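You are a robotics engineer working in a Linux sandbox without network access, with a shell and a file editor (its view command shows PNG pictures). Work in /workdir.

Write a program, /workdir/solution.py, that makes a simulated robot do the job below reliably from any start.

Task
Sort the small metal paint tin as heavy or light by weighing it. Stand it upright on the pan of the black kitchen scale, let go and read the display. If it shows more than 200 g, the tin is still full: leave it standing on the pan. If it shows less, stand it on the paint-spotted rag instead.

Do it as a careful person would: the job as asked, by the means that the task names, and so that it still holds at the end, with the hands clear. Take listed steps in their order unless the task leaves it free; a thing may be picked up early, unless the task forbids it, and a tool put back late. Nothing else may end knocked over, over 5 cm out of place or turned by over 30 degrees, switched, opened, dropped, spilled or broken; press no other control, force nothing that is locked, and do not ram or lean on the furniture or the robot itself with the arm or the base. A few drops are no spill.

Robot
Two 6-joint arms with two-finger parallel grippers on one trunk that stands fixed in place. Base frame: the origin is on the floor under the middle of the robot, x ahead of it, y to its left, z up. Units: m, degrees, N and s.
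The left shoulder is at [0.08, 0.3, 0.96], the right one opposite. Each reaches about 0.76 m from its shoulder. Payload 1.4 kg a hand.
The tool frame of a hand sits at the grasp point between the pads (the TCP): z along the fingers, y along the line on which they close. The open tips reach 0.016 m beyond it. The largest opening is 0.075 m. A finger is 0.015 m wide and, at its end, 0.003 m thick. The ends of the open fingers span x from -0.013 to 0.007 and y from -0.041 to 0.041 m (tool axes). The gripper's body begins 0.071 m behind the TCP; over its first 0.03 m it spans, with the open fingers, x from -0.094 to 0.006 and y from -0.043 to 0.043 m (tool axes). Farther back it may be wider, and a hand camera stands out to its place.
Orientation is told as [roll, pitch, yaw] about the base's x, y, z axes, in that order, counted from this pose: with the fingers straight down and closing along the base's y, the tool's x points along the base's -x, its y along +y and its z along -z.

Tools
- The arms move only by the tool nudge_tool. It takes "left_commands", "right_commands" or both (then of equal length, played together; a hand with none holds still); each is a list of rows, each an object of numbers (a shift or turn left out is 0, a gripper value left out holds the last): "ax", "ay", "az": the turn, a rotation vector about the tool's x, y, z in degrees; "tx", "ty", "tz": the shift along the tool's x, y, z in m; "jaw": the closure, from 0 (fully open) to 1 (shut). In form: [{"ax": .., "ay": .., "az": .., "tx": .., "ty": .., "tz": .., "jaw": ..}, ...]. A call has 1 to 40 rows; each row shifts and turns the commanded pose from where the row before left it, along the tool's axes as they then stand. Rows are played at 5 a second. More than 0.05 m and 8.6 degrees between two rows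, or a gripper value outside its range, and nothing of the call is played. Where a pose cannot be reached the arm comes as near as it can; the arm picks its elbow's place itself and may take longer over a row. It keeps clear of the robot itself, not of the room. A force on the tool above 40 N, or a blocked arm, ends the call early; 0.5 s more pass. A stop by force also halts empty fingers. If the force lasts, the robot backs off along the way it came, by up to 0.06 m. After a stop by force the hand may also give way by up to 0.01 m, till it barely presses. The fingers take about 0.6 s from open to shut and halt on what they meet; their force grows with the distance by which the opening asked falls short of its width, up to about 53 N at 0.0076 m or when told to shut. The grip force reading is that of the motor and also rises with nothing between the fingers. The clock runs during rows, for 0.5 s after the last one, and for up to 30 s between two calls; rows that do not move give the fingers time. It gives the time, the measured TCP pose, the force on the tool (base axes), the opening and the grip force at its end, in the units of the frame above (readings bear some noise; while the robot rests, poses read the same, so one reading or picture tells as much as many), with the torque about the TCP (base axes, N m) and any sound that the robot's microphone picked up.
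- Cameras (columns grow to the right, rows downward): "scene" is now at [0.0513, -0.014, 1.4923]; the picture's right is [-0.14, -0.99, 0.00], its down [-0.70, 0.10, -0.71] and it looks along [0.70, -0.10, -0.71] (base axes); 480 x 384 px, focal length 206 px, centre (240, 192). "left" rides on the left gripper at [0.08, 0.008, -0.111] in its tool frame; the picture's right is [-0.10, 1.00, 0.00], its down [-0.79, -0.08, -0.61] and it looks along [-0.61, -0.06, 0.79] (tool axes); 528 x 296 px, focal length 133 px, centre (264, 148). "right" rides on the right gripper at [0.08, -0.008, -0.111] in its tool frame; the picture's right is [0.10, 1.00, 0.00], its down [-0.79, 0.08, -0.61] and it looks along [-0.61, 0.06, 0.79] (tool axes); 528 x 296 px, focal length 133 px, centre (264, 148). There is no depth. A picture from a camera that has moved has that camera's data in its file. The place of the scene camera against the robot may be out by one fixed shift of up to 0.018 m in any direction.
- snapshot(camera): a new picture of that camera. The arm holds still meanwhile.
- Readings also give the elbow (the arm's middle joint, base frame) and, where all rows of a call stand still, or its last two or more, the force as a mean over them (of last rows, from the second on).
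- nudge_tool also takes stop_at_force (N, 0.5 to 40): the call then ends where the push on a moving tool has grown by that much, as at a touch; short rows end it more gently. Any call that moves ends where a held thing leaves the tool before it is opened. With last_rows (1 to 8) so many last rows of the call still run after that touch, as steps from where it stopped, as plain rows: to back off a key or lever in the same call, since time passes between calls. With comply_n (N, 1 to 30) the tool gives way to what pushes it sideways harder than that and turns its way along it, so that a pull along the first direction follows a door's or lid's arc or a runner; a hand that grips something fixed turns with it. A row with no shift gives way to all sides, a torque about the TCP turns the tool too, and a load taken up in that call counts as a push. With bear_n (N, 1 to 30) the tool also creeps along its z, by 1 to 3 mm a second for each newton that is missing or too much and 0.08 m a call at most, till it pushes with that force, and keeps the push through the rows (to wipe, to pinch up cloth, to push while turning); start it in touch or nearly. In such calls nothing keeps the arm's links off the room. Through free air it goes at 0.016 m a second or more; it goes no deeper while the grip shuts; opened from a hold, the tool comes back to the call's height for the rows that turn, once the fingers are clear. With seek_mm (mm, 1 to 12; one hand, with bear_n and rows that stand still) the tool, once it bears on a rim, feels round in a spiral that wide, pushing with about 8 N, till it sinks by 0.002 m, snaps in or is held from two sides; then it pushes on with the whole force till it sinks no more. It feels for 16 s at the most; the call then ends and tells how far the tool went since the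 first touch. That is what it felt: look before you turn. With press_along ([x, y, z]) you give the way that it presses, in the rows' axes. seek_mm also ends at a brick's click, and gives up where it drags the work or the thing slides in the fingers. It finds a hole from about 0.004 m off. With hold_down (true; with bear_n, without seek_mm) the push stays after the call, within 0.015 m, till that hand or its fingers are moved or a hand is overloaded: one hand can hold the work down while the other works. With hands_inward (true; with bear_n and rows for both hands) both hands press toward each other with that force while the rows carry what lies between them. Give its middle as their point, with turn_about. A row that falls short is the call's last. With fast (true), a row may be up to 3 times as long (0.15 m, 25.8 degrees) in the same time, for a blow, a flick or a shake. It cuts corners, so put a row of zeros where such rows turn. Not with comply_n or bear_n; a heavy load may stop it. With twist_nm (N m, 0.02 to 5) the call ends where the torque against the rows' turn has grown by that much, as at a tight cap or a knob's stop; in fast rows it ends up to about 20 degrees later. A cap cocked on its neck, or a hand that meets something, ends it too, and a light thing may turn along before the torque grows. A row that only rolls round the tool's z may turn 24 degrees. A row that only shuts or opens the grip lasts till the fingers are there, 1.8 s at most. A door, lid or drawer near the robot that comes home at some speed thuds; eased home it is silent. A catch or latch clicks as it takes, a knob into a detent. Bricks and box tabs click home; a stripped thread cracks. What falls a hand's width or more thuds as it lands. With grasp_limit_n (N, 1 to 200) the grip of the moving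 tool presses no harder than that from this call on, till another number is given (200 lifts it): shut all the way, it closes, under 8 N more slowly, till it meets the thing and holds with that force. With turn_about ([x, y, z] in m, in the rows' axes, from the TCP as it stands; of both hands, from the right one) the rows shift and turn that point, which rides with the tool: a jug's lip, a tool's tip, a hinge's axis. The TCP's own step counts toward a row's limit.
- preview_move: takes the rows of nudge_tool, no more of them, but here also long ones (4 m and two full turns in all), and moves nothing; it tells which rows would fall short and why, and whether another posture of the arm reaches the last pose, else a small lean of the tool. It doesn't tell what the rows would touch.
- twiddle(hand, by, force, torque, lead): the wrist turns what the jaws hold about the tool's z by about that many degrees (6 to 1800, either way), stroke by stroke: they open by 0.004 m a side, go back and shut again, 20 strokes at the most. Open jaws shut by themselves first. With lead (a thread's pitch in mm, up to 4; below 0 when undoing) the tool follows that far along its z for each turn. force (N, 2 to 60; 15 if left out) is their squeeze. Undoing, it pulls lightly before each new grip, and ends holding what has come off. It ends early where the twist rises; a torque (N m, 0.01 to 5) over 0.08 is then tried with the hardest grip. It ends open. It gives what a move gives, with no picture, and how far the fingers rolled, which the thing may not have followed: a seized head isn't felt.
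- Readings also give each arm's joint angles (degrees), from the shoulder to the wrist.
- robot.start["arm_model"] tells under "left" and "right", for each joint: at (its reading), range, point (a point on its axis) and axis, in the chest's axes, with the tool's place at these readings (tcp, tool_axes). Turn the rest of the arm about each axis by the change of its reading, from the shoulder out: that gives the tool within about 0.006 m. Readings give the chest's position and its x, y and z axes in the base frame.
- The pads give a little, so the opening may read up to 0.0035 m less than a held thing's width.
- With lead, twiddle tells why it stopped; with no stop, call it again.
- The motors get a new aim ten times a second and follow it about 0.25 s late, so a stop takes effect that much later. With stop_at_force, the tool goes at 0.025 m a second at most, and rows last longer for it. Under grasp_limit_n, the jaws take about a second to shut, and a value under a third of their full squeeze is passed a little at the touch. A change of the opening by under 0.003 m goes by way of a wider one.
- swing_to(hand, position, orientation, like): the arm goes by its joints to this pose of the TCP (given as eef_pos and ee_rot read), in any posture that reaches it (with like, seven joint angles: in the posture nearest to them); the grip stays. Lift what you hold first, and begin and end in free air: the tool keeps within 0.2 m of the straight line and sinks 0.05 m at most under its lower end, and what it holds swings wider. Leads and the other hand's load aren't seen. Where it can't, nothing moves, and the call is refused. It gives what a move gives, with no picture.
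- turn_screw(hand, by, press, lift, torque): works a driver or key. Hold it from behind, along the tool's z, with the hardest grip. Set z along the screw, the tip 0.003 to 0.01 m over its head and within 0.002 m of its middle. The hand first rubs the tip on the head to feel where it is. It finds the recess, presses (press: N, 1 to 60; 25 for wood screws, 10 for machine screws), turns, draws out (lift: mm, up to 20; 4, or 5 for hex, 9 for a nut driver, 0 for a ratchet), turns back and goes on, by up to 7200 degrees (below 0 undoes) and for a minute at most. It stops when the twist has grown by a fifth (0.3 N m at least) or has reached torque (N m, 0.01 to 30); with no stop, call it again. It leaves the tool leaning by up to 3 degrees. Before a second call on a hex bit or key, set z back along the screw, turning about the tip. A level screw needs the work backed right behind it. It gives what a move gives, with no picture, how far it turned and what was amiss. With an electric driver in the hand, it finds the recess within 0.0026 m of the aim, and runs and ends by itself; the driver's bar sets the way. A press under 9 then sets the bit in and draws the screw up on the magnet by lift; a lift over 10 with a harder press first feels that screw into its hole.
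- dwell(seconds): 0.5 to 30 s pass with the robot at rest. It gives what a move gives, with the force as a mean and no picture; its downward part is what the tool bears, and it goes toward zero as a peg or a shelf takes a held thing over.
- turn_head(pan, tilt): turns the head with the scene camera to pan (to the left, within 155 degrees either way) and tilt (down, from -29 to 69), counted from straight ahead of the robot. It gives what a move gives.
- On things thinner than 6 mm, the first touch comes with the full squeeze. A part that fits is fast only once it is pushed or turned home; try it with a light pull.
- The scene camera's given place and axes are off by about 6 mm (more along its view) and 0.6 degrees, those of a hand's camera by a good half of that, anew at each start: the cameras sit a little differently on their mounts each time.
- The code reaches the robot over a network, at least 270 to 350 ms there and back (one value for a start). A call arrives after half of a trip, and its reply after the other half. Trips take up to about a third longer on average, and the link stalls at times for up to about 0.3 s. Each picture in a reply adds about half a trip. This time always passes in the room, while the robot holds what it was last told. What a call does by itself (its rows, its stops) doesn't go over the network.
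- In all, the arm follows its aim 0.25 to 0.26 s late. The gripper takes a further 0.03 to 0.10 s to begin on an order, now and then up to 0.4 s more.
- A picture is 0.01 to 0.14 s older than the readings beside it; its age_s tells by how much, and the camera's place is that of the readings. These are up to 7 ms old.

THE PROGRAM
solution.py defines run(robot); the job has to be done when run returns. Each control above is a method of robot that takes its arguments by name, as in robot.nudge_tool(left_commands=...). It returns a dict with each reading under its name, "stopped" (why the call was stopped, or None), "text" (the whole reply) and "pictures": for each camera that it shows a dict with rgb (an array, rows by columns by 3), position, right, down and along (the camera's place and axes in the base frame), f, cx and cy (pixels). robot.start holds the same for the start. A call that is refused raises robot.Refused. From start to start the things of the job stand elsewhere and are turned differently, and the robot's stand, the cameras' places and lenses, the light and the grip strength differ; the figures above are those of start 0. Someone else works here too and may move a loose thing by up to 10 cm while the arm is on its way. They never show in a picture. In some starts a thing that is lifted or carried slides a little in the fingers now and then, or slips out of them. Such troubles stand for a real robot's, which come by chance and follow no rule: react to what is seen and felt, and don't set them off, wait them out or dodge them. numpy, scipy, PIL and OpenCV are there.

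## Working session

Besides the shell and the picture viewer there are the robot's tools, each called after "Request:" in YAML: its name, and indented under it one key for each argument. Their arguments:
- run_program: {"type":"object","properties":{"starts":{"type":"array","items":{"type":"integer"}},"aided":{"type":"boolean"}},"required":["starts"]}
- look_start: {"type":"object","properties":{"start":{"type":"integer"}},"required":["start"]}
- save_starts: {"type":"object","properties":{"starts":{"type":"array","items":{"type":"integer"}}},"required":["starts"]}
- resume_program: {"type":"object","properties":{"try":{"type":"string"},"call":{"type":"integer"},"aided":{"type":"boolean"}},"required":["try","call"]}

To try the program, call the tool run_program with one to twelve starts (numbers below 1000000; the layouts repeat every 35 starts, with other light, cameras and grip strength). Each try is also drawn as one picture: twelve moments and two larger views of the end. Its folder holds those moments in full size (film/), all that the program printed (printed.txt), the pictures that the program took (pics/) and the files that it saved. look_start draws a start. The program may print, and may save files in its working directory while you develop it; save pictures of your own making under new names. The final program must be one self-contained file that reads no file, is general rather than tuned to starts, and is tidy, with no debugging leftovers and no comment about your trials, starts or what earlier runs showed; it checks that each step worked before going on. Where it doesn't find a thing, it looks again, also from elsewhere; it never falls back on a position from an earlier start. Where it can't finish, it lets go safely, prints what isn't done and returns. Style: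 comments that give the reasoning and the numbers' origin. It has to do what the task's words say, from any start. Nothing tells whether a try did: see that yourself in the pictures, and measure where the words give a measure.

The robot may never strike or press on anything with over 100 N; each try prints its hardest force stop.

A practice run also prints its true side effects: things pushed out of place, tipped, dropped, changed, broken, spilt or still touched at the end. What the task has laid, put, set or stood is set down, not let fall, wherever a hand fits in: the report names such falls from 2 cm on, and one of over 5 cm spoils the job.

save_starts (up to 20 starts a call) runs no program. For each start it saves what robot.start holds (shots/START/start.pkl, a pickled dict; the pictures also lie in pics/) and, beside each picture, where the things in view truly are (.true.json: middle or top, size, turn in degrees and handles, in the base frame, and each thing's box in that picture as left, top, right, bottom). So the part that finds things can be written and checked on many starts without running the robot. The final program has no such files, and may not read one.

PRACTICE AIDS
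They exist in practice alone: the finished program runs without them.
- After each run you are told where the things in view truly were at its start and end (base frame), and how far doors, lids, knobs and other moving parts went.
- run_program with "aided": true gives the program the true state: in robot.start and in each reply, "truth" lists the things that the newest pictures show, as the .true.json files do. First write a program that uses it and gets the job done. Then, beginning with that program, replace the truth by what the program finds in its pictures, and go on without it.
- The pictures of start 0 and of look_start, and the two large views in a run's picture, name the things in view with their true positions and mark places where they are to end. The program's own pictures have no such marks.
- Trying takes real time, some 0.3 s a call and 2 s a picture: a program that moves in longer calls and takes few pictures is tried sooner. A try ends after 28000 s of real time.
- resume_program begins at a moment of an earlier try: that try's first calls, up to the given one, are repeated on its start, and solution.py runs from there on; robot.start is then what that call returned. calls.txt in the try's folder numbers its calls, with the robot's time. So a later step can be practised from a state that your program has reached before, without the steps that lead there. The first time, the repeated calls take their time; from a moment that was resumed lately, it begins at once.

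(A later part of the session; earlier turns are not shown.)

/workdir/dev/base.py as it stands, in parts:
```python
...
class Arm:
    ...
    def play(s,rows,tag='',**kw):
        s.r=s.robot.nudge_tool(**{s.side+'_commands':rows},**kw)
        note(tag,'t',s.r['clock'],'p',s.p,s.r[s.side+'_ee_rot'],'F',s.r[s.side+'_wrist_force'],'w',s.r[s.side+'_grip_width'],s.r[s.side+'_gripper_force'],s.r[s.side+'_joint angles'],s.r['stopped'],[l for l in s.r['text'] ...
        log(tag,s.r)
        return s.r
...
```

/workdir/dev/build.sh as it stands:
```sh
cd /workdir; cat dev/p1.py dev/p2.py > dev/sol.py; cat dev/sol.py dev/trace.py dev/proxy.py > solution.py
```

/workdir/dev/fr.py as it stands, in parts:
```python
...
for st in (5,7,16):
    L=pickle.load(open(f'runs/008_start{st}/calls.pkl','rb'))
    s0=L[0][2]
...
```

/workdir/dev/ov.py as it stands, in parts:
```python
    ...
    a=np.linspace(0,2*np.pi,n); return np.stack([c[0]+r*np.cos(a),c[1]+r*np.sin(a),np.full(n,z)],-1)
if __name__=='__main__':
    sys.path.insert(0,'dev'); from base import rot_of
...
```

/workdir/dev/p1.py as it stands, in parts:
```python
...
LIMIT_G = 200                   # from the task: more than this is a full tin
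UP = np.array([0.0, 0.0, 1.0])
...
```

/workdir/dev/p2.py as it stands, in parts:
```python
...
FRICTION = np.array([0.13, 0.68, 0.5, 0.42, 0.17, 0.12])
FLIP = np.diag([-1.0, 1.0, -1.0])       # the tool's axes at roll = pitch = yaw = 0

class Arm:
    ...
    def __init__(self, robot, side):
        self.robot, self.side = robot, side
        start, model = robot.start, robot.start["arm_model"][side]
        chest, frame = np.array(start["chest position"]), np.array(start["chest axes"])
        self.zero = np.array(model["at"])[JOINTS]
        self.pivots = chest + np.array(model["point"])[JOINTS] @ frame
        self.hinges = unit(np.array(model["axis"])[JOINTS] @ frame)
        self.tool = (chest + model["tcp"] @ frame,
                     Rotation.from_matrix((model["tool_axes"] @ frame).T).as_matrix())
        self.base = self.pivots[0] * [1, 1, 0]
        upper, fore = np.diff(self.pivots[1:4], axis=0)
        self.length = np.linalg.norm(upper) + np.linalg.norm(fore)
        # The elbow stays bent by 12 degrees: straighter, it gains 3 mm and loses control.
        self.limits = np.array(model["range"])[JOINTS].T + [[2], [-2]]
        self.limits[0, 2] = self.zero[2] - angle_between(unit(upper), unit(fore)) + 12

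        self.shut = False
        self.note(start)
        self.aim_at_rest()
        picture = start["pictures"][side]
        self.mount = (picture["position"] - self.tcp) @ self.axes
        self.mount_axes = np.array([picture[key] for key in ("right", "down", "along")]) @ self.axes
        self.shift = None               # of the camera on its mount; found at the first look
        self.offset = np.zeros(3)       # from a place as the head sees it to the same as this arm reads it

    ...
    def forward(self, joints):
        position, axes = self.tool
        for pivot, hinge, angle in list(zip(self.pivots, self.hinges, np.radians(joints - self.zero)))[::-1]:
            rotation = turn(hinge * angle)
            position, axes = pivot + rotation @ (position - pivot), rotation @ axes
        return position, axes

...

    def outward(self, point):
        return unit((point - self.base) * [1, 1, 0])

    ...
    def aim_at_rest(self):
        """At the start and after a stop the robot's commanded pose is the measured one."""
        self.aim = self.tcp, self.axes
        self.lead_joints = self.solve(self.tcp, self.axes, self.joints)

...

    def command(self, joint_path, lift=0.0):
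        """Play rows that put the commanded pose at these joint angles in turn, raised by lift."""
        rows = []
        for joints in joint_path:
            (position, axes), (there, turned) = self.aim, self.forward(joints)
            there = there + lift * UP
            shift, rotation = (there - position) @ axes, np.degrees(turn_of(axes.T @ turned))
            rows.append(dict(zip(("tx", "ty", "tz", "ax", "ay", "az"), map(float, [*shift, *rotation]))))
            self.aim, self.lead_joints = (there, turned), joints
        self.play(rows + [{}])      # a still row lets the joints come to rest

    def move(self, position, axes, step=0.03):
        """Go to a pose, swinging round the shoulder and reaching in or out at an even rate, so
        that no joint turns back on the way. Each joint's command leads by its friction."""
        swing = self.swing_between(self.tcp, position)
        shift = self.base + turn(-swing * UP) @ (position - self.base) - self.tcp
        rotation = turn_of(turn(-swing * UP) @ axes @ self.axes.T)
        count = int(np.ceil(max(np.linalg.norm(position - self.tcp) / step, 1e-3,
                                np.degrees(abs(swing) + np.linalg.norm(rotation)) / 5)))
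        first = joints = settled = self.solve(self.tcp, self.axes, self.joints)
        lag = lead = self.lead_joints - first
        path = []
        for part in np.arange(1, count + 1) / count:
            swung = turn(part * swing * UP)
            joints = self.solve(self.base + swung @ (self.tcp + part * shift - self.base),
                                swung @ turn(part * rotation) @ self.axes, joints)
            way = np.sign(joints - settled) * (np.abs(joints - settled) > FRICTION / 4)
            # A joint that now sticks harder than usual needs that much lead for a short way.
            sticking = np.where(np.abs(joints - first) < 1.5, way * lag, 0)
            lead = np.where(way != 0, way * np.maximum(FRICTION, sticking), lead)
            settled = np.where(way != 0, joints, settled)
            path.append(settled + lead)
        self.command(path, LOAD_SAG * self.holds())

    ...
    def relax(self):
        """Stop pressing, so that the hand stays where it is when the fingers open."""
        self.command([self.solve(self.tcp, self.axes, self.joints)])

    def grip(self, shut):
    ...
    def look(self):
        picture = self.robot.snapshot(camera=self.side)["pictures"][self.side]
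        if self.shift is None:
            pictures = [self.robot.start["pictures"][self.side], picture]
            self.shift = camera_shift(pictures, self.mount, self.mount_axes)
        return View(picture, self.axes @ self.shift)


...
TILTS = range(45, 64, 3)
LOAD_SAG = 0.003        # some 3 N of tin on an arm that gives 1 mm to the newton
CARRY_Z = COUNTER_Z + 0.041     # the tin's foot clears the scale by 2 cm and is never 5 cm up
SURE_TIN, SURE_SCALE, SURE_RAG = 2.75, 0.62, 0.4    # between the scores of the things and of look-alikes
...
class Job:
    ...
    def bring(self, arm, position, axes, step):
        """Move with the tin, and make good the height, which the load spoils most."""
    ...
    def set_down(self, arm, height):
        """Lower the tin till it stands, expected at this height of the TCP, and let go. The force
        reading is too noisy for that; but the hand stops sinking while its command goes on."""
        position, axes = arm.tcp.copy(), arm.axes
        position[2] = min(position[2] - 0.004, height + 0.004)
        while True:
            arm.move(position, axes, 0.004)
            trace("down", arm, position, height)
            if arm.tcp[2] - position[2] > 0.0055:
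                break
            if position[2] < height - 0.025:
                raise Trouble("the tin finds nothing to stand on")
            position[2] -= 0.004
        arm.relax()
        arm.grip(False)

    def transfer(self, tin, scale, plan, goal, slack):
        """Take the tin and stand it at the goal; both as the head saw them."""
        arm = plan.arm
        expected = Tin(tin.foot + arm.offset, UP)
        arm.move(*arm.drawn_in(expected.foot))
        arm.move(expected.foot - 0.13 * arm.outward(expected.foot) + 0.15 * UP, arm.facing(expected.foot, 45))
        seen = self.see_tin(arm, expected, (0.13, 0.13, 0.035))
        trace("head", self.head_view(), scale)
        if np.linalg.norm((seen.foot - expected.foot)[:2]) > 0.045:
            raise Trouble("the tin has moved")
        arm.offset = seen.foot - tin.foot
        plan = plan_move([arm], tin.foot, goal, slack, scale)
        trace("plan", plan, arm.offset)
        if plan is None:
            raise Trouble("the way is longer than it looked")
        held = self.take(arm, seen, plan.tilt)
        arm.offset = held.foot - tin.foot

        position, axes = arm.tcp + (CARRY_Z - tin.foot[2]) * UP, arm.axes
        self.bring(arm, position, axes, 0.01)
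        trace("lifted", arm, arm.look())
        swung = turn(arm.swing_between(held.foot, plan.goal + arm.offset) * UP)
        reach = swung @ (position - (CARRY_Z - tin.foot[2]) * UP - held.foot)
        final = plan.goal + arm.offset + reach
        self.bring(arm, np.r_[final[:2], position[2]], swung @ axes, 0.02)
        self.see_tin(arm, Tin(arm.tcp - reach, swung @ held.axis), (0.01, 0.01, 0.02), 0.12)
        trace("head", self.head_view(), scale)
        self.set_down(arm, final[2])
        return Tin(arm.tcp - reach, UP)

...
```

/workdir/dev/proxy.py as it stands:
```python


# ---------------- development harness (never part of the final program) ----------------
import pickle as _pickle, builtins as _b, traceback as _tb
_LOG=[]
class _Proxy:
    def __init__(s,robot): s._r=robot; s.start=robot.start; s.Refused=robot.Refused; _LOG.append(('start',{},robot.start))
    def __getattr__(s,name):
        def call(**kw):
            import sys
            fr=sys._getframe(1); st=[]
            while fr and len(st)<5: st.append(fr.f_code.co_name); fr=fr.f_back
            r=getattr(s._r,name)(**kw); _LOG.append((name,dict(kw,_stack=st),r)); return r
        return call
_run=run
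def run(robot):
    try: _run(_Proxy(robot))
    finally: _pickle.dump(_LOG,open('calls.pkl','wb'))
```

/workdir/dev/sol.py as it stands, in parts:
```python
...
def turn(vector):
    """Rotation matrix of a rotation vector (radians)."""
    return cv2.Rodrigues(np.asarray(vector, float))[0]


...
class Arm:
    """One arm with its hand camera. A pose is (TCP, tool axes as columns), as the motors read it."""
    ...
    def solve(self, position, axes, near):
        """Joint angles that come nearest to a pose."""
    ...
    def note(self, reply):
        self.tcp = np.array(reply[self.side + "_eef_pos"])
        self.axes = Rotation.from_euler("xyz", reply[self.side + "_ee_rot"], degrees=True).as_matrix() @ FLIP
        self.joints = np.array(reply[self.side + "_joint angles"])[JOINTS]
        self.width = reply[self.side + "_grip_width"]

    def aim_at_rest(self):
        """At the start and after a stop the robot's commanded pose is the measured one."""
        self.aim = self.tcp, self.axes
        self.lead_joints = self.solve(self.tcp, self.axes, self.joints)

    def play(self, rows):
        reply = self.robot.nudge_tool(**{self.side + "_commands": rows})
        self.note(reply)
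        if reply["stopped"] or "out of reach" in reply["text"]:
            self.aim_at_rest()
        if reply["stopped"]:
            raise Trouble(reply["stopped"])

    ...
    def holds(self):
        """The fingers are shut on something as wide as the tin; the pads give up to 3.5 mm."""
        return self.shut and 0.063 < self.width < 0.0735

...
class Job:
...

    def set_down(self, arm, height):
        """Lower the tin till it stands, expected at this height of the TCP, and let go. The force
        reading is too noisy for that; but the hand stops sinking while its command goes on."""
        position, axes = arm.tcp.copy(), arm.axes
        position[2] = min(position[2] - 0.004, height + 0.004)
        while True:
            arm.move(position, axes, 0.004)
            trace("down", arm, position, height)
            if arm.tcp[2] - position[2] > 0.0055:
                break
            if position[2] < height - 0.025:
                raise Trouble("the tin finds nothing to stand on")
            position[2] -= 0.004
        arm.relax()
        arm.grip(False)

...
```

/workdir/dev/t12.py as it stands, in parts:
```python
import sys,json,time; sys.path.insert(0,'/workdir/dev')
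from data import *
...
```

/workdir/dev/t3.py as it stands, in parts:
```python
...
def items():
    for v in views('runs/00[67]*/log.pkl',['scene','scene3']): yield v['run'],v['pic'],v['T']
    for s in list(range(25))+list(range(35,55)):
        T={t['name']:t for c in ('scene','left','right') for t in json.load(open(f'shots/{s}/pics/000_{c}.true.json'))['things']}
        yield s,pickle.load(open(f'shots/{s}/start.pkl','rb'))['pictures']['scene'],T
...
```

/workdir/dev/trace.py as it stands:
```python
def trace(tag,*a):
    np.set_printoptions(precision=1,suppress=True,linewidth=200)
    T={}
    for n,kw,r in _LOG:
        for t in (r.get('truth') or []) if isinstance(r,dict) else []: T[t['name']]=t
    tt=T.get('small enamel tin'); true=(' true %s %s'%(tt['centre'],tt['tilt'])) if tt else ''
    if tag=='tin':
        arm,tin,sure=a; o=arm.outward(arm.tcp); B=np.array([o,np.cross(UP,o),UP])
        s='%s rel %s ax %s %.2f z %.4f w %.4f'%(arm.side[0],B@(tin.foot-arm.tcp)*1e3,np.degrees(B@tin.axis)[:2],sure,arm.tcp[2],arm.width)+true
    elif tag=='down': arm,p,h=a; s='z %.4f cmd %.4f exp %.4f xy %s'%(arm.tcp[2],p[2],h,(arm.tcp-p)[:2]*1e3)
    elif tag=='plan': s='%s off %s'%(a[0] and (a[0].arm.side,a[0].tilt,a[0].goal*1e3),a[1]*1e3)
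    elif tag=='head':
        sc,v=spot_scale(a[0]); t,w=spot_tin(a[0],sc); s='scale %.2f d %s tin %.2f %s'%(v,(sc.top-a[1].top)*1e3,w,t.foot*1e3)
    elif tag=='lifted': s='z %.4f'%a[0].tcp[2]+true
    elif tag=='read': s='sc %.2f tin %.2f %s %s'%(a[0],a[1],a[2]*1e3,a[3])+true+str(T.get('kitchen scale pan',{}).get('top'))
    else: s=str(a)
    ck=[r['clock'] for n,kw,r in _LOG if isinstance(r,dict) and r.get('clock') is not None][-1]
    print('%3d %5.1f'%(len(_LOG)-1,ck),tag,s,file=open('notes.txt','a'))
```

```bash
cd /workdir; for s in 0 4 7; do echo == $s; cat runs/010_start$s/notes.txt; done
```

```text
== 0
  7  15.1 tin r rel [ 135.7    4.6 -146. ] ax [-1.6 -2.8] 4.42 z 1.0190 w 0.0750 true [0.535, 0.139, 0.905] 0
  8  15.1 head scale 0.48 d [ 16.  145.5   0. ] tin 3.37 [528.  131.8 870. ]
  8  15.1 plan ('right', 51, array([569.9, -98.6, 888. ])) off [-0.6  9.9  3. ]
 10  21.7 tin r rel [ 69.6  -2.5 -44.8] ax [-0.3 -3.6] 3.40 z 0.9180 w 0.0750 true [0.535, 0.139, 0.905] 0
 12  24.0 tin r rel [ 66.9   3.8 -47.7] ax [ 1.9 -4.1] 3.25 z 0.9201 w 0.0750 true [0.535, 0.139, 0.905] 0
 14  26.8 tin r rel [ 24.8   2.2 -49.4] ax [ 5.1 -3.8] 3.55 z 0.9203 w 0.0750 true [0.535, 0.139, 0.905] 0
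 16  30.1 tin r rel [-11.8   3.2 -45.5] ax [ 4.6 -4.1] 3.64 z 0.9181 w 0.0750 true [0.535, 0.139, 0.905] 0
 18  32.4 tin r rel [-11.8   3.3 -45.3] ax [ 3.9 -3.9] 3.67 z 0.9181 w 0.0703 true [0.535, 0.139, 0.905] 0
 22  38.9 lifted z 0.9394 true [0.526, 0.13, 0.923] 5
 26  45.6 tin r rel [ -9.    2.  -44.3] ax [-3.  -2.9] 3.67 z 0.9524 w 0.0700 true [0.567, -0.096, 0.94] 4
 27  45.6 head scale 0.80 d [  2.  -25.4   0. ] tin 2.42 [ 567.6 -102.1  888. ]
 28  51.4 down z 0.9342 cmd 0.9401 exp 0.9361 xy [-5.  -2.7]
 29  52.8 down z 0.9339 cmd 0.9361 exp 0.9361 xy [-4.7 -1.3]
 30  54.3 down z 0.9336 cmd 0.9321 exp 0.9361 xy [-1.8 -2. ]
 31  55.7 down z 0.9332 cmd 0.9281 exp 0.9361 xy [0.9 0.1]
 32  57.4 down z 0.9327 cmd 0.9241 exp 0.9361 xy [ 2.7 -0.6]
 37  63.8 read sc 0.90 tin 3.39 [-16.   20.2  -2. ] 314 true [0.57, -0.096, 0.923] 0[0.585, -0.115, 0.888]
 39  67.3 read sc 0.89 tin 3.19 [-15.4  20.1  -1.4] 314 true [0.57, -0.096, 0.923] 0[0.585, -0.115, 0.888]
== 4
  7  15.0 tin r rel [ 128.4   20.2 -124.7] ax [-5.   0.2] 4.42 z 1.0195 w 0.0750 true [0.507, 0.09, 0.905] 0
  8  15.0 head scale 0.50 d [-44.9  98.5   0. ] tin 3.97 [518.5 100.  870. ]
  8  15.0 plan ('right', 54, array([ 688.2, -152.9,  888. ])) off [-12.4  12.   24.8]
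 10  21.5 tin r rel [ 64.    2.7 -46.6] ax [-6.6  1.2] 3.30 z 0.9409 w 0.0750 true [0.507, 0.09, 0.905] 0
 12  23.8 tin r rel [ 63.9  -0.8 -44.4] ax [-7.3  1.7] 3.24 z 0.9394 w 0.0750 true [0.507, 0.09, 0.905] 0
 14  26.5 tin r rel [ 34.6  -4.2 -49.1] ax [-7.2  2.3] 3.45 z 0.9415 w 0.0750 true [0.507, 0.09, 0.905] 0
 16  28.7 tin r rel [ 33.6  -4.3 -48.2] ax [-7.4  1.6] 3.43 z 0.9412 w 0.0750 true [0.507, 0.09, 0.905] 0
 18  31.1 tin r rel [ 32.8  -3.2 -49. ] ax [-7.2  1.8] 3.45 z 0.9417 w 0.0750 true [0.507, 0.09, 0.905] 0
 20  33.5 tin r rel [ 32.5  -1.2 -49.2] ax [-7.1  1.6] 3.41 z 0.9417 w 0.0750 true [0.507, 0.09, 0.905] 0
 22  37.0 tin r rel [  0.9  -1.  -49.3] ax [-5.5  0.6] 3.37 z 0.9388 w 0.0750 true [0.507, 0.09, 0.905] 0
 24  39.9 tin r rel [  1.1  -0.5 -49.8] ax [-4.6  0. ] 3.40 z 0.9390 w 0.0712 true [0.507, 0.09, 0.905] 0
 34  62.5 tin r rel [ 135.2    9.4 -144.4] ax [5.1 0.3] 4.30 z 1.0386 w 0.0750 true [0.497, 0.08, 0.905] 0
 35  62.5 head scale 0.50 d [-87.4 126.5   0. ] tin 3.72 [508.9  92.3 870. ]
 35  62.5 plan ('right', 51, array([ 692.1, -152. ,  888. ])) off [-16.2   9.7  24.2]
 37  69.2 tin r rel [ 60.9  -1.2 -48.1] ax [0.2 1.5] 3.09 z 0.9384 w 0.0750 true [0.497, 0.08, 0.905] 0
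 39  72.0 tin r rel [ 28.8  -2.5 -51.3] ax [1.7 1.3] 3.41 z 0.9381 w 0.0750 true [0.497, 0.08, 0.905] 0
 41  74.3 tin r rel [ 25.5  -3.3 -44.5] ax [2.4 1.4] 3.33 z 0.9307 w 0.0750 true [0.497, 0.08, 0.905] 0
 43  76.6 tin r rel [ 24.7  -1.3 -45.6] ax [1.4 0.8] 3.51 z 0.9322 w 0.0750 true [0.497, 0.08, 0.905] 0
 45  80.1 tin r rel [ -5.6  -2.2 -46.3] ax [-5.7  0.8] 3.12 z 0.9345 w 0.0750 true [0.497, 0.08, 0.905] 0
 47  82.9 tin r rel [ -5.3  -0.4 -45.8] ax [-7.6  0.4] 3.28 z 0.9347 w 0.0702 true [0.496, 0.081, 0.906] 0
 51  89.0 lifted z 0.9638 true [0.488, 0.074, 0.934] 3
 55  96.6 tin r rel [-11.6  -1.1 -47.9] ax [-0.4  1.3] 3.57 z 0.9587 w 0.0703 true [0.661, -0.157, 0.924] 1
 56  96.6 head scale 0.84 d [ 1.  -4.2  0. ] tin 2.42 [ 673.6 -148.5  888. ]
 57 102.0 down z 0.9587 cmd 0.9547 exp 0.9527 xy [0.8 0.9]
 58 103.7 down z 0.9586 cmd 0.9507 exp 0.9527 xy [ 1.5 -1.1]
 63 110.2 read sc 0.86 tin 3.84 [-31.7   4.    5.3] 314 true [0.662, -0.157, 0.923] 0[0.688, -0.159, 0.888]
 65 113.5 read sc 0.91 tin 3.50 [-32.4   4.2   4.7] 314 true [0.662, -0.157, 0.923] 0[0.688, -0.159, 0.888]
== 7
  7  13.1 tin l rel [ 138.8    5.9 -146.4] ax [ 0.2 -2.6] 5.29 z 1.0180 w 0.0752 true [0.553, 0.121, 0.905] 0
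  8  13.1 head scale 1.12 d [-0. -0.  0.] tin 3.38 [543.6 113.8 870. ]
  8  13.1 plan ('left', 45, array([564.8, -47.3, 888. ])) off [9.7 2.8 1.6]
 10  19.7 tin l rel [ 69.1   3.3 -42.9] ax [-1.5 -1.3] 4.28 z 0.9156 w 0.0752 true [0.553, 0.121, 0.905] 0
 12  21.9 tin l rel [ 65.8   1.7 -44.7] ax [-1.5 -1.2] 4.31 z 0.9172 w 0.0752 true [0.553, 0.121, 0.905] 0
 14  24.5 tin l rel [ 28.1   4.5 -44.2] ax [-1.8 -2. ] 4.56 z 0.9175 w 0.0752 true [0.553, 0.121, 0.905] 0
 16  26.7 tin l rel [ 27.7   3.  -43.1] ax [-2.1 -2.2] 4.63 z 0.9168 w 0.0752 true [0.553, 0.121, 0.905] 0
 18  29.9 tin l rel [ -2.7   2.8 -44.9] ax [-1.7 -1.6] 4.55 z 0.9182 w 0.0752 true [0.553, 0.121, 0.905] 0
 20  32.6 tin l rel [ -2.5   1.9 -45.2] ax [-1.6 -1.7] 4.53 z 0.9183 w 0.0710 true [0.553, 0.12, 0.906] 0
 23  37.1 lifted z 0.9560 true [0.545, 0.124, 0.943] 2
 27  43.0 tin l rel [ -6.7   2.3 -45.1] ax [ 2.2 -1.9] 4.45 z 0.9505 w 0.0710 true [0.568, -0.034, 0.934] 3
 28  43.0 head scale 0.89 d [ 1.6 -0.2  0. ] tin 2.25 [556.6 -37.  888. ]
 29  48.3 down z 0.9418 cmd 0.9403 exp 0.9363 xy [-4.9  3.1]
 30  49.7 down z 0.9412 cmd 0.9363 exp 0.9363 xy [-3.5  3.2]
 31  51.4 down z 0.9389 cmd 0.9323 exp 0.9363 xy [ 0.7 -1.1]
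 36  57.8 read sc 0.89 tin 4.57 [-14.   17.1   8.7] 314 true [0.57, -0.035, 0.923] 0[0.573, -0.04, 0.888]
 38  61.0 read sc 0.88 tin 4.32 [-11.9  19.1   8.5] 314 true [0.57, -0.035, 0.923] 0[0.573, -0.04, 0.888]
```

```bash
cd /workdir; cat > dev/lag.py <<'E'
import pickle,sys,numpy as np
sys.path.insert(0,'/workdir/dev')
import sol as S
np.set_printoptions(precision=2,suppress=True,linewidth=220,sign=' ')
def replay(path):
    L=pickle.load(open(path+'/calls.pkl','rb'))
    class Rb: start=L[0][2]
    A={s:S.Arm(Rb,s) for s in ('left','right')}
    for i,(n,kw,r) in enumerate(L):
        for side,a in A.items():
            rows=kw.get(side+'_commands')
            if not rows: continue
            p,R=a.aim; q0=a.solve(a.tcp,a.axes,a.joints); c0=a.solve(p,R,q0)
            for w in rows:
                p=p+R@[w.get('tx',0),w.get('ty',0),w.get('tz',0)]; R=R@S.turn(np.radians([w.get('ax',0),w.get('ay',0),w.get('az',0)]))
                if 'jaw' in w: a.shut=w['jaw']>.5
            a.note(r); a.aim=p,R; q1=a.solve(a.tcp,a.axes,a.joints); c1=a.solve(p,R,q1)
            yield dict(i=i,a=a,dc=c1-c0,dq=q1-q0,lag=c1-q1,q=q1,e=a.tcp-p,hold=a.holds(),stack=kw['_stack'],r=r,n=len(rows))
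            if r['stopped'] or 'out of reach' in r['text']: a.aim_at_rest()
if __name__=='__main__':
    for f in sys.argv[1:]:
        print(f)
        for d in replay(f):
            k=[s for s in d['stack'] if s in('line_up','take','bring','set_down')]
            if k: print('%2d'%d['i'],k[0][:5].ljust(5),'H' if d['hold'] else ' ','dc',d['dc'][:5],'dq',d['dq'][:5],'lag',d['lag'][:5],'ez %.0f'%(d['e'][2]*1e3),d['r'][d['a'].side+'_wrist_force'][2])
E
python dev/lag.py runs/010_start0 runs/010_start4 runs/010_start7
```

```text
runs/010_start0
 9 line_   dc [ -0.78  14.55   4.88 -26.28  -2.62] dq [ -0.78  14.51   4.9  -25.39  -3.05] lag [-0.04  0.43 -0.24 -0.66  0.18] ez 1 -0.1
11 line_   dc [-0.6 -0.   0.  -0.   0. ] dq [-0.56 -0.08  0.11 -0.75  0.06] lag [-0.08  0.52 -0.35  0.09  0.12] ez 3 0.4
13 line_   dc [ -0.24  10.54 -17.77   8.05  -1.14] dq [ -0.14  10.24 -17.66   7.74  -0.86] lag [-0.19  0.83 -0.45  0.4  -0.16] ez 6 0.0
15 take    dc [  0.39  10.74 -19.09   8.18   0.38] dq [  0.07  10.74 -19.     8.14   0.11] lag [ 0.13  0.82 -0.54  0.43  0.1 ] ez 6 -1.0
17 take  H dc [-0.  0. -0.  0. -0.] dq [ 0.05  0.03 -0.06  0.04  0.06] lag [ 0.08  0.8  -0.49  0.39  0.04] ez 6 -0.3
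19 bring H dc [ -0.     2.01 -14.1   11.99  -0.  ] dq [ -0.02   3.24 -13.53  14.5   -0.01] lag [ 0.11 -0.43 -1.06 -2.11  0.05] ez -18 -4.5
20 bring H dc [ 0.   -1.49  1.01 -0.85  0.  ] dq [-0.04  0.23 -0.03  0.2  -0.04] lag [ 0.15 -2.15 -0.02 -3.16  0.1 ] ez -32 -6.1
21 bring H dc [ 0.04  0.08  0.97 -0.05  0.13] dq [ 0.08 -0.61  0.54 -0.03  0.06] lag [ 0.11 -1.47  0.41 -3.17  0.17] ez -22 0.4
23 bring H dc [-21.44 -28.34  48.3  -20.83  -0.55] dq [-21.19 -27.58  48.86 -21.3   -0.76] lag [-0.14 -2.22 -0.15 -2.7   0.38] ez -29 -3.7
24 bring H dc [-0.   -1.4  -1.04  0.01  0.55] dq [-0.08 -1.44 -0.15 -0.27  0.63] lag [-0.06 -2.19 -1.04 -2.41  0.3 ] ez -35 -3.8
25 bring H dc [ 0.26 -0.    0.    0.   -0.55] dq [ 0.17 -0.08  0.13 -0.17 -0.1 ] lag [ 0.03 -2.11 -1.17 -2.24 -0.16] ez -35 -3.4
28 set_d H dc [-0.    3.18  3.22 -0.12 -0.  ] dq [-0.08  0.71  2.02 -0.93 -0.  ] lag [ 0.11  0.36  0.02 -1.43 -0.16] ez -0 0.8
29 set_d H dc [ 0.1  -0.01  0.62 -0.82 -0.  ] dq [ 0.17 -0.06  0.4  -0.73  0.17] lag [ 0.03  0.41  0.24 -1.51 -0.32] ez 2 1.2
30 set_d H dc [-0.26  0.41  0.8  -0.82 -0.17] dq [-0.17  0.06  0.46 -1.33  0.03] lag [-0.06  0.76  0.58 -1.   -0.52] ez 8 2.9
31 set_d H dc [ 0.26  0.47  0.92 -0.81 -0.2 ] dq [ 0.11  0.06  0.71 -1.93 -0.1 ] lag [ 0.09  1.17  0.79  0.12 -0.62] ez 17 2.8
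32 set_d H dc [-0.26  0.65  0.78 -0.87 -0.06] dq [-0.1   0.05  0.34 -0.89  0.12] lag [-0.07  1.77  1.23  0.14 -0.8 ] ez 25 5.5
33 set_d H dc [ 0.07 -1.77 -1.23 -0.14  0.8 ] dq [ 0.09 -0.08 -0.12  0.1   0.09] lag [-0.09  0.08  0.12 -0.1  -0.09] ez 1 -0.2
34 set_d   dc [ 0. -0.  0. -0.  0.] dq [-0.03 -0.06  0.13 -0.17 -0.02] lag [-0.06  0.14 -0.01  0.07 -0.08] ez 1 0.6
runs/010_start4
 9 line_   dc [  2.01   9.95  11.28 -30.07   1.23] dq [  2.32   9.81  10.27 -28.89   1.88] lag [ 0.09  0.82  0.39 -0.66 -0.13] ez 8 1.7
11 line_   dc [ 0.4 -0.   0.  -0.  -0. ] dq [ 0.25  0.08  0.31 -0.49 -0.18] lag [ 0.25  0.74  0.09 -0.17  0.06] ez 7 0.8
13 line_   dc [  0.35   6.19 -10.35   4.     0.82] dq [ 0.5   6.07 -9.5   3.21  0.82] lag [ 0.1   0.87 -0.76  0.62  0.05] ez 5 -0.3
15 line_   dc [-0.44  0.   -0.   -0.   -0.  ] dq [-0.28  0.09 -0.06 -0.05 -0.07] lag [-0.07  0.77 -0.7   0.66  0.12] ez 4 -0.7
17 line_   dc [-0.34 -0.    0.    0.    0.  ] dq [-0.11  0.04 -0.25  0.31  0.1 ] lag [-0.3   0.73 -0.44  0.35  0.02] ez 5 -1.1
19 line_   dc [-0.16  0.   -0.    0.   -0.  ] dq [-0.19  0.03 -0.05  0.02  0.01] lag [-0.27  0.7  -0.39  0.34  0.01] ez 5 -1.0
21 take    dc [ -0.04   7.18 -10.98   3.76   0.  ] dq [ -0.13   7.04 -10.59   3.45  -0.11] lag [-0.17  0.84 -0.77  0.64  0.12] ez 5 -1.0
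23 take  H dc [ 0. -0.  0. -0.  0.] dq [-0.02  0.02 -0.09  0.06 -0.01] lag [-0.16  0.81 -0.69  0.57  0.13] ez 5 0.6
25 bring   dc [ 0.   -2.74 -7.59  9.03  0.  ] dq [ 0.04 -1.2  -8.04  9.44  0.04] lag [-0.2  -0.72 -0.24  0.16  0.09] ez -9 0.1
36 line_   dc [  1.22  14.38   8.44 -28.69   0.94] dq [  1.48  14.59   7.34 -27.43   1.33] lag [ 0.28  1.08 -0.4  -0.14  0.01] ez 6 1.8
38 line_   dc [  0.3    6.79 -10.33   3.4    1.  ] dq [ 0.31  6.62 -9.51  2.36  0.82] lag [ 0.27  1.25 -1.22  0.9   0.19] ez 6 -0.7
40 line_   dc [-0.62  1.1  -0.72 -0.   -0.59] dq [-0.28  1.3  -0.69 -0.01 -0.27] lag [-0.07  1.05 -1.26  0.91 -0.13] ez 4 -0.4
42 line_   dc [-0.27 -0.    0.    0.    0.  ] dq [-0.09  0.14 -0.63  0.59  0.29] lag [-0.24  0.91 -0.63  0.31 -0.41] ez 5 -1.1
44 take    dc [  0.     6.76 -11.38   4.62   0.  ] dq [ -0.16   6.66 -11.2    4.35  -0.25] lag [-0.08  1.02 -0.8   0.58 -0.16] ez 6 -0.9
46 take  H dc [-0. -0.  0. -0.  0.] dq [ 0.04  0.11 -0.28  0.27  0.07] lag [-0.12  0.91 -0.52  0.31 -0.24] ez 6 -0.4
48 bring H dc [ 0.   -2.68 -8.24  9.45  0.  ] dq [-0.08 -0.48 -7.2  11.18 -0.13] lag [-0.04 -1.29 -1.56 -1.41 -0.1 ] ez -28 -5.0
49 bring H dc [ 0.25 -0.6  -0.4  -0.83  0.41] dq [ 0.16  0.03 -0.84 -0.38  0.25] lag [ 0.06 -1.91 -1.12 -1.86  0.06] ez -32 -3.1
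50 bring H dc [-0.26 -0.65  1.4  -0.01 -0.34] dq [-0.14 -0.36  0.77  0.49 -0.09] lag [-0.07 -2.2  -0.5  -2.36 -0.19] ez -32 -4.8
52 bring H dc [-28.57  19.13 -30.    13.32  -0.04] dq [-28.7   16.91 -28.75  12.23  -0.65] lag [ 0.06  0.02 -1.75 -1.27  0.42] ez -15 -6.9
53 bring H dc [ 0.26 -1.32 -0.07 -0.81  0.6 ] dq [ 0.18 -0.03 -1.18  0.81  0.92] lag [ 0.14 -1.28 -0.63 -2.88  0.1 ] ez -26 -2.4
54 bring H dc [ 0.   -0.96  1.24 -0.02 -0.59] dq [ 0.01 -0.09  1.27 -0.67 -0.16] lag [ 0.13 -2.15 -0.67 -2.23 -0.33] ez -34 -0.6
57 set_d H dc [-0.   -0.36  1.59 -1.23 -0.  ] dq [ 0.05 -0.45  1.13 -1.18 -0.04] lag [ 0.08 -2.05 -0.21 -2.28 -0.28] ez -30 -0.7
58 set_d H dc [-0.24 -0.04  1.37 -1.18 -0.  ] dq [-0.19 -0.45  1.03 -0.89  0.  ] lag [ 0.03 -1.65  0.12 -2.58 -0.29] ez -24 1.3
59 set_d H dc [-0.03  1.65 -0.12  2.58  0.29] dq [ 0.07 -0.09  0.38  0.31  0.19] lag [-0.07  0.09 -0.38 -0.31 -0.19] ez -2 -1.3
60 set_d   dc [ 0.  0. -0.  0.  0.] dq [-0.04  0.11 -0.4   0.18  0.07] lag [-0.04 -0.02  0.02 -0.5  -0.26] ez -1 -3.0
runs/010_start7
 9 line_   dc [  0.97  20.13   2.06 -22.18   2.86] dq [  0.65  20.18   1.85 -21.88   2.51] lag [ 0.28  0.64 -0.65 -0.58  0.61] ez -1 -0.4
11 line_   dc [-0.64  0.   -0.    0.   -0.  ] dq [-0.29  0.16 -0.28 -0.4   0.38] lag [-0.07  0.48 -0.36 -0.18  0.23] ez 1 -0.8
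13 line_   dc [ -0.77   7.64 -10.65   3.84  -1.89] dq [ -0.55   7.58 -10.58   3.25  -1.32] lag [-0.3   0.54 -0.43  0.4  -0.34] ez 3 -0.1
15 line_   dc [-0.32 -0.    0.   -0.   -0.  ] dq [-0.24  0.06  0.08 -0.13 -0.02] lag [-0.37  0.48 -0.5   0.54 -0.32] ez 2 0.1
17 take    dc [-0.03  6.3  -9.63  3.42  0.  ] dq [-0.29  6.16 -9.45  3.28 -0.24] lag [-0.11  0.62 -0.68  0.67 -0.09] ez 3 -1.0
19 take  H dc [-0.  0. -0.  0.  0.] dq [-0.03  0.01 -0.04  0.03  0.05] lag [-0.09  0.61 -0.64  0.63 -0.14] ez 3 0.5
21 bring H dc [ 0.   -3.32 -7.03  8.99  0.  ] dq [-0.01 -0.54 -6.56 11.5  -0.08] lag [-0.07 -2.17 -1.11 -1.87 -0.06] ez -31 -5.4
22 bring H dc [ 0.   -1.4  -0.02 -0.83  0.28] dq [ 0.01 -1.39 -0.57 -0.15  0.23] lag [-0.08 -2.19 -0.57 -2.56 -0.01] ez -29 -2.2
24 bring H dc [ 13.76  30.24 -46.09  19.46  -0.37] dq [ 13.51  28.24 -44.93  18.19  -0.62] lag [ 0.17 -0.18 -1.73 -1.29  0.25] ez -16 -5.8
25 bring H dc [ 0.04 -1.32 -0.07 -0.81  0.39] dq [-0.02 -0.21  0.04 -0.63 -0.09] lag [ 0.22 -1.3  -1.85 -1.46  0.73] ez -29 -2.9
26 bring H dc [ 0.06 -0.92 -0.05  0.02  0.48] dq [ 0.1  -0.33 -0.49  0.31  0.9 ] lag [ 0.18 -1.88 -1.4  -1.75  0.31] ez -33 -5.0
29 set_d H dc [-0.   -0.87  4.53 -0.77 -0.  ] dq [ 0.05 -0.77  2.73 -0.55  0.14] lag [ 0.13 -1.98  0.4  -1.97  0.17] ez -22 -0.4
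30 set_d H dc [-0.31 -0.21  1.36 -1.12 -0.48] dq [-0.11 -0.77  1.92 -1.84 -0.11] lag [-0.07 -1.42 -0.16 -1.25 -0.2 ] ez -19 -2.5
31 set_d H dc [ 0.24  2.47  1.39 -1.13 -0.  ] dq [ 0.1   0.07  1.11 -2.59 -0.08] lag [ 0.07  0.97  0.12  0.21 -0.12] ez 11 2.2
32 set_d H dc [-0.07 -0.97 -0.12 -0.21  0.12] dq [-0.07  0.06 -0.2   0.14  0.02] lag [ 0.07 -0.06  0.2  -0.14 -0.02] ez 0 -0.6
33 set_d   dc [-0. -0.  0. -0.  0.] dq [ 0.05  0.02 -0.04  0.02  0.03] lag [ 0.02 -0.08  0.24 -0.16 -0.05] ez 0 0.5
```

```bash
cd /workdir; python - <<'E'
s=open('dev/p2.py').read()
def rep(a,b):
    global s
    assert s.count(a)==1,(a,s.count(a)); s=s.replace(a,b)
rep("""FLIP = np.diag""","""STIFFNESS = np.array([80, 80, 80, 10, 10, 10])      # N m per radian (measured): 1 N sinks the hand by 7 mm
FLIP = np.diag""")
rep("""        self.shut = False
""","""        self.shut, self.load = False, 0.0       # load: newtons that the commands allow for
""")
rep("""    def outward(self, point):""","""    def leverage(self, joints):
        \"\"\"Metres that the TCP rises per radian of each joint.\"\"\"
        heights = [self.forward(joints + change)[0][2] for change in np.eye(7, 6) * np.degrees(1e-4)]
        return (np.array(heights[:6]) - heights[6]) / 1e-4

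    def bracing(self, joints, load):
        \"\"\"Degrees by which the commands must lead for the joints to bear a load.\"\"\"
        return np.degrees(load * self.leverage(joints) / STIFFNESS)

    def outward(self, point):""")
rep("""    def command(self, joint_path, lift=0.0):
        \"\"\"Play rows that put the commanded pose at these joint angles in turn, raised by lift.\"\"\"""","""    def command(self, joint_path):
        \"\"\"Play rows that put the commanded pose at these joint angles in turn.\"\"\"""")
rep("""            there = there + lift * UP
""","")
rep("def move(self, position, axes, step=0.03):","def move(self, position, axes, step=0.03, load=None):")
rep("""        lag = lead = self.lead_joints - first
""","""        lag = lead = self.lead_joints - first - self.bracing(first, self.load)
        self.load = self.load if load is None else load
""")
rep("""            path.append(settled + lead)
        self.command(path, LOAD_SAG * self.holds())""","""            path.append(settled + lead + self.bracing(settled, self.load))
        self.command(path)""")
rep("""        self.command([self.solve(self.tcp, self.axes, self.joints)])
""","""        self.load = 0.0
        self.command(np.linspace(self.lead_joints, self.solve(self.tcp, self.axes, self.joints), 5)[1:])
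""")
rep("""        self.aim = self.tcp, self.axes
""","""        self.aim, self.load = (self.tcp, self.axes), 0.0
""")
rep("""LOAD_SAG = 0.003        # some 3 N of tin on an arm that gives 1 mm to the newton
""","")
rep("""        self.bring(arm, position, axes, 0.01)
        trace("lifted", arm, arm.look())
""","""        arm.move(position, axes, 0.01, load=LIMIT_G * 0.00981)
        trace("lifted", arm, arm.look())
        arm.load += (position[2] - arm.tcp[2]) / (arm.leverage(arm.joints) ** 2 / STIFFNESS).sum()
        self.bring(arm, position, axes, 0.01)
        trace("lifted", arm, arm.look())
""")
rep("""            if arm.tcp[2] - position[2] > 0.0055:""","""            if arm.tcp[2] - position[2] > 0.008:""")
rep("""            if position[2] < height - 0.025:""","""            if position[2] < height - 0.03:""")
rep("""            position[2] -= 0.004
""","""            position[2] -= 0.006
""")
open('dev/p2.py','w').write(s)
s=open('dev/trace.py').read()
s=s.replace("s='z %.4f'%a[0].tcp[2]+true","s='z %.4f load %.2f'%(a[0].tcp[2],a[0].load)+true")
open('dev/trace.py','w').write(s)
E
sh dev/build.sh
```

```text
(no output)
```

Request:
run_program:
  starts: [0,4,15]
  aided: true

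```text
start 0: the program ran to its end; ended at 77 s after 43 calls; force stops 0; side effects: none; picture: runs/011_start0/film.png
truly, at the start (base frame, m): small enamel tin middle [0.535, 0.139, 0.905], turned -119.0 degrees; kitchen scale pan top [0.584, -0.09, 0.888], turned -90.0 degrees; paint palette middle [0.546, 0.25, 0.875], turned 0.0 degrees; kitchen scale tare button middle [0.48, -0.145, 0.889], slid to -0.0 (shut 0.0, open 0.002); measuring jug middle [0.546, 0.43, 0.942], turned 90.0 degrees; lid middle [0.535, 0.139, 0.943], turned -119.0 degrees; painted sheet middle [0.63, -0.41, 0.87], its own corners [[0.696, -0.52, 0.87], [0.711, -0.31, 0.871], [0.564, -0.3, 0.87], [0.549, -0.51, 0.87]], 100% lying open; kitchen scale middle [0.566, -0.09, 0.879], turned -90.0 degrees; left cupboard door middle [0.509, 0.349, 0.491], turned to 0.0 degrees (shut 0.0, open 108.0); top drawer middle [0.694, -0.57, 0.744], slid to 0.0 (shut 0.0, open 0.445)
truly, at the end (base frame, m): small enamel tin middle [0.582, -0.094, 0.923], turned -140.0 degrees; kitchen scale pan top [0.584, -0.09, 0.888], turned -90.0 degrees; measuring jug middle [0.546, 0.43, 0.942], turned 90.0 degrees; kitchen scale tare button middle [0.48, -0.145, 0.889], slid to -0.0 (shut 0.0, open 0.002); paint palette middle [0.546, 0.25, 0.875], turned 0.0 degrees; lid middle [0.582, -0.094, 0.961], turned -140.0 degrees; kitchen scale middle [0.566, -0.09, 0.879], turned -90.0 degrees; painted sheet middle [0.63, -0.41, 0.87], its own corners [[0.696, -0.52, 0.87], [0.711, -0.31, 0.871], [0.564, -0.3, 0.87], [0.549, -0.51, 0.87]], 100% lying open
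truly, parts that move: kitchen scale tare button slides from 0 (shut) to 2 (open) mm: -0 at the start, -0 to -0 on the way, -0 at the end; left cupboard door turns from 0 (shut) to 108 (open) degrees: 0 at the start, 0 to 0 on the way, 0 at the end; top drawer slides from 0 (shut) to 445 (open) mm: 0 at the start, 0 to 0 on the way, 0 at the end; right cupboard door turns from 0 (shut) to 108 (open) degrees: 0 at the start, 0 to 0 on the way, 0 at the end
The tin weighs 314

start 4: the program ran to its end; ended at 80 s after 45 calls; force stops 0; side effects: none; picture: runs/011_start4/film.png
truly, at the start (base frame, m): small enamel tin middle [0.507, 0.09, 0.905], turned 114.0 degrees; kitchen scale pan top [0.688, -0.159, 0.888], turned -90.0 degrees; kitchen scale tare button middle [0.584, -0.214, 0.889], slid to -0.0 (shut 0.0, open 0.002); lid middle [0.507, 0.09, 0.943], turned 114.0 degrees; painted sheet middle [0.63, -0.41, 0.87], its own corners [[0.696, -0.52, 0.87], [0.711, -0.31, 0.871], [0.564, -0.3, 0.87], [0.549, -0.51, 0.87]], 100% lying open; measuring jug middle [0.65, 0.361, 0.942], turned 90.0 degrees; paint palette middle [0.65, 0.181, 0.875], turned 0.0 degrees; kitchen scale middle [0.67, -0.159, 0.879], turned -90.0 degrees; left cupboard door middle [0.509, 0.349, 0.491], turned to 0.0 degrees (shut 0.0, open 108.0); top drawer middle [0.694, -0.57, 0.744], slid to 0.0 (shut 0.0, open 0.445)
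truly, at the end (base frame, m): small enamel tin middle [0.676, -0.153, 0.923], turned 90.0 degrees; kitchen scale pan top [0.688, -0.159, 0.888], turned -90.0 degrees; kitchen scale tare button middle [0.584, -0.214, 0.889], slid to -0.0 (shut 0.0, open 0.002); measuring jug middle [0.65, 0.361, 0.942], turned 90.0 degrees; painted sheet middle [0.63, -0.41, 0.87], its own corners [[0.696, -0.52, 0.87], [0.711, -0.31, 0.871], [0.564, -0.3, 0.87], [0.549, -0.51, 0.87]], 100% lying open; paint palette middle [0.65, 0.181, 0.875], turned 0.0 degrees; lid middle [0.676, -0.153, 0.961], turned 90.0 degrees; kitchen scale middle [0.67, -0.159, 0.879], turned -90.0 degrees
truly, parts that move: kitchen scale tare button slides from 0 (shut) to 2 (open) mm: -0 at the start, -0 to -0 on the way, -0 at the end; left cupboard door turns from 0 (shut) to 108 (open) degrees: 0 at the start, 0 to 0 on the way, 0 at the end; top drawer slides from 0 (shut) to 445 (open) mm: 0 at the start, 0 to 0 on the way, 0 at the end; right cupboard door turns from 0 (shut) to 108 (open) degrees: 0 at the start, 0 to 0 on the way, 0 at the end
The tin weighs 314

start 15: the program ran to its end; ended at 81 s after 46 calls; force stops 0; side effects: none; picture: runs/011_start15/film.png
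truly, at the start (base frame, m): small enamel tin middle [0.625, 0.234, 0.905], turned -147.0 degrees; kitchen scale pan top [0.688, 0.031, 0.888], turned -90.0 degrees; lid middle [0.625, 0.234, 0.943], turned -147.0 degrees; painted sheet middle [0.63, -0.21, 0.87], its own corners [[0.696, -0.32, 0.87], [0.711, -0.11, 0.871], [0.564, -0.1, 0.87], [0.549, -0.31, 0.87]], 100% lying open; paint palette middle [0.65, 0.371, 0.875], turned 0.0 degrees; kitchen scale tare button middle [0.584, -0.024, 0.889], slid to -0.0 (shut 0.0, open 0.002); top drawer middle [0.694, -0.37, 0.744], slid to 0.0 (shut 0.0, open 0.445); measuring jug middle [0.65, 0.551, 0.942], turned 90.0 degrees; kitchen scale middle [0.67, 0.031, 0.879], turned -90.0 degrees; second drawer middle [0.694, -0.37, 0.609], slid to 0.0 (shut 0.0, open 0.445); right cupboard door middle [0.509, 0.151, 0.491], turned to 0.0 degrees (shut 0.0, open 108.0)
truly, at the end (base frame, m): small enamel tin middle [0.674, 0.046, 0.923], turned -164.0 degrees; kitchen scale pan top [0.688, 0.031, 0.888], turned -90.0 degrees; painted sheet middle [0.63, -0.21, 0.87], its own corners [[0.696, -0.32, 0.87], [0.711, -0.11, 0.871], [0.564, -0.1, 0.87], [0.549, -0.31, 0.87]], 100% lying open; paint palette middle [0.65, 0.371, 0.875], turned 0.0 degrees; kitchen scale tare button middle [0.584, -0.024, 0.889], slid to -0.0 (shut 0.0, open 0.002); measuring jug middle [0.65, 0.551, 0.942], turned 90.0 degrees; lid middle [0.674, 0.046, 0.961], turned -164.0 degrees; kitchen scale middle [0.67, 0.031, 0.879], turned -90.0 degrees
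truly, parts that move: kitchen scale tare button slides from 0 (shut) to 2 (open) mm: -0 at the start, -0 to -0 on the way, -0 at the end; top drawer slides from 0 (shut) to 445 (open) mm: 0 at the start, 0 to 0 on the way, 0 at the end; second drawer slides from 0 (shut) to 445 (open) mm: 0 at the start, 0 to 0 on the way, 0 at the end; right cupboard door turns from 0 (shut) to 108 (open) degrees: 0 at the start, 0 to 0 on the way, 0 at the end
The tin weighs 314
```

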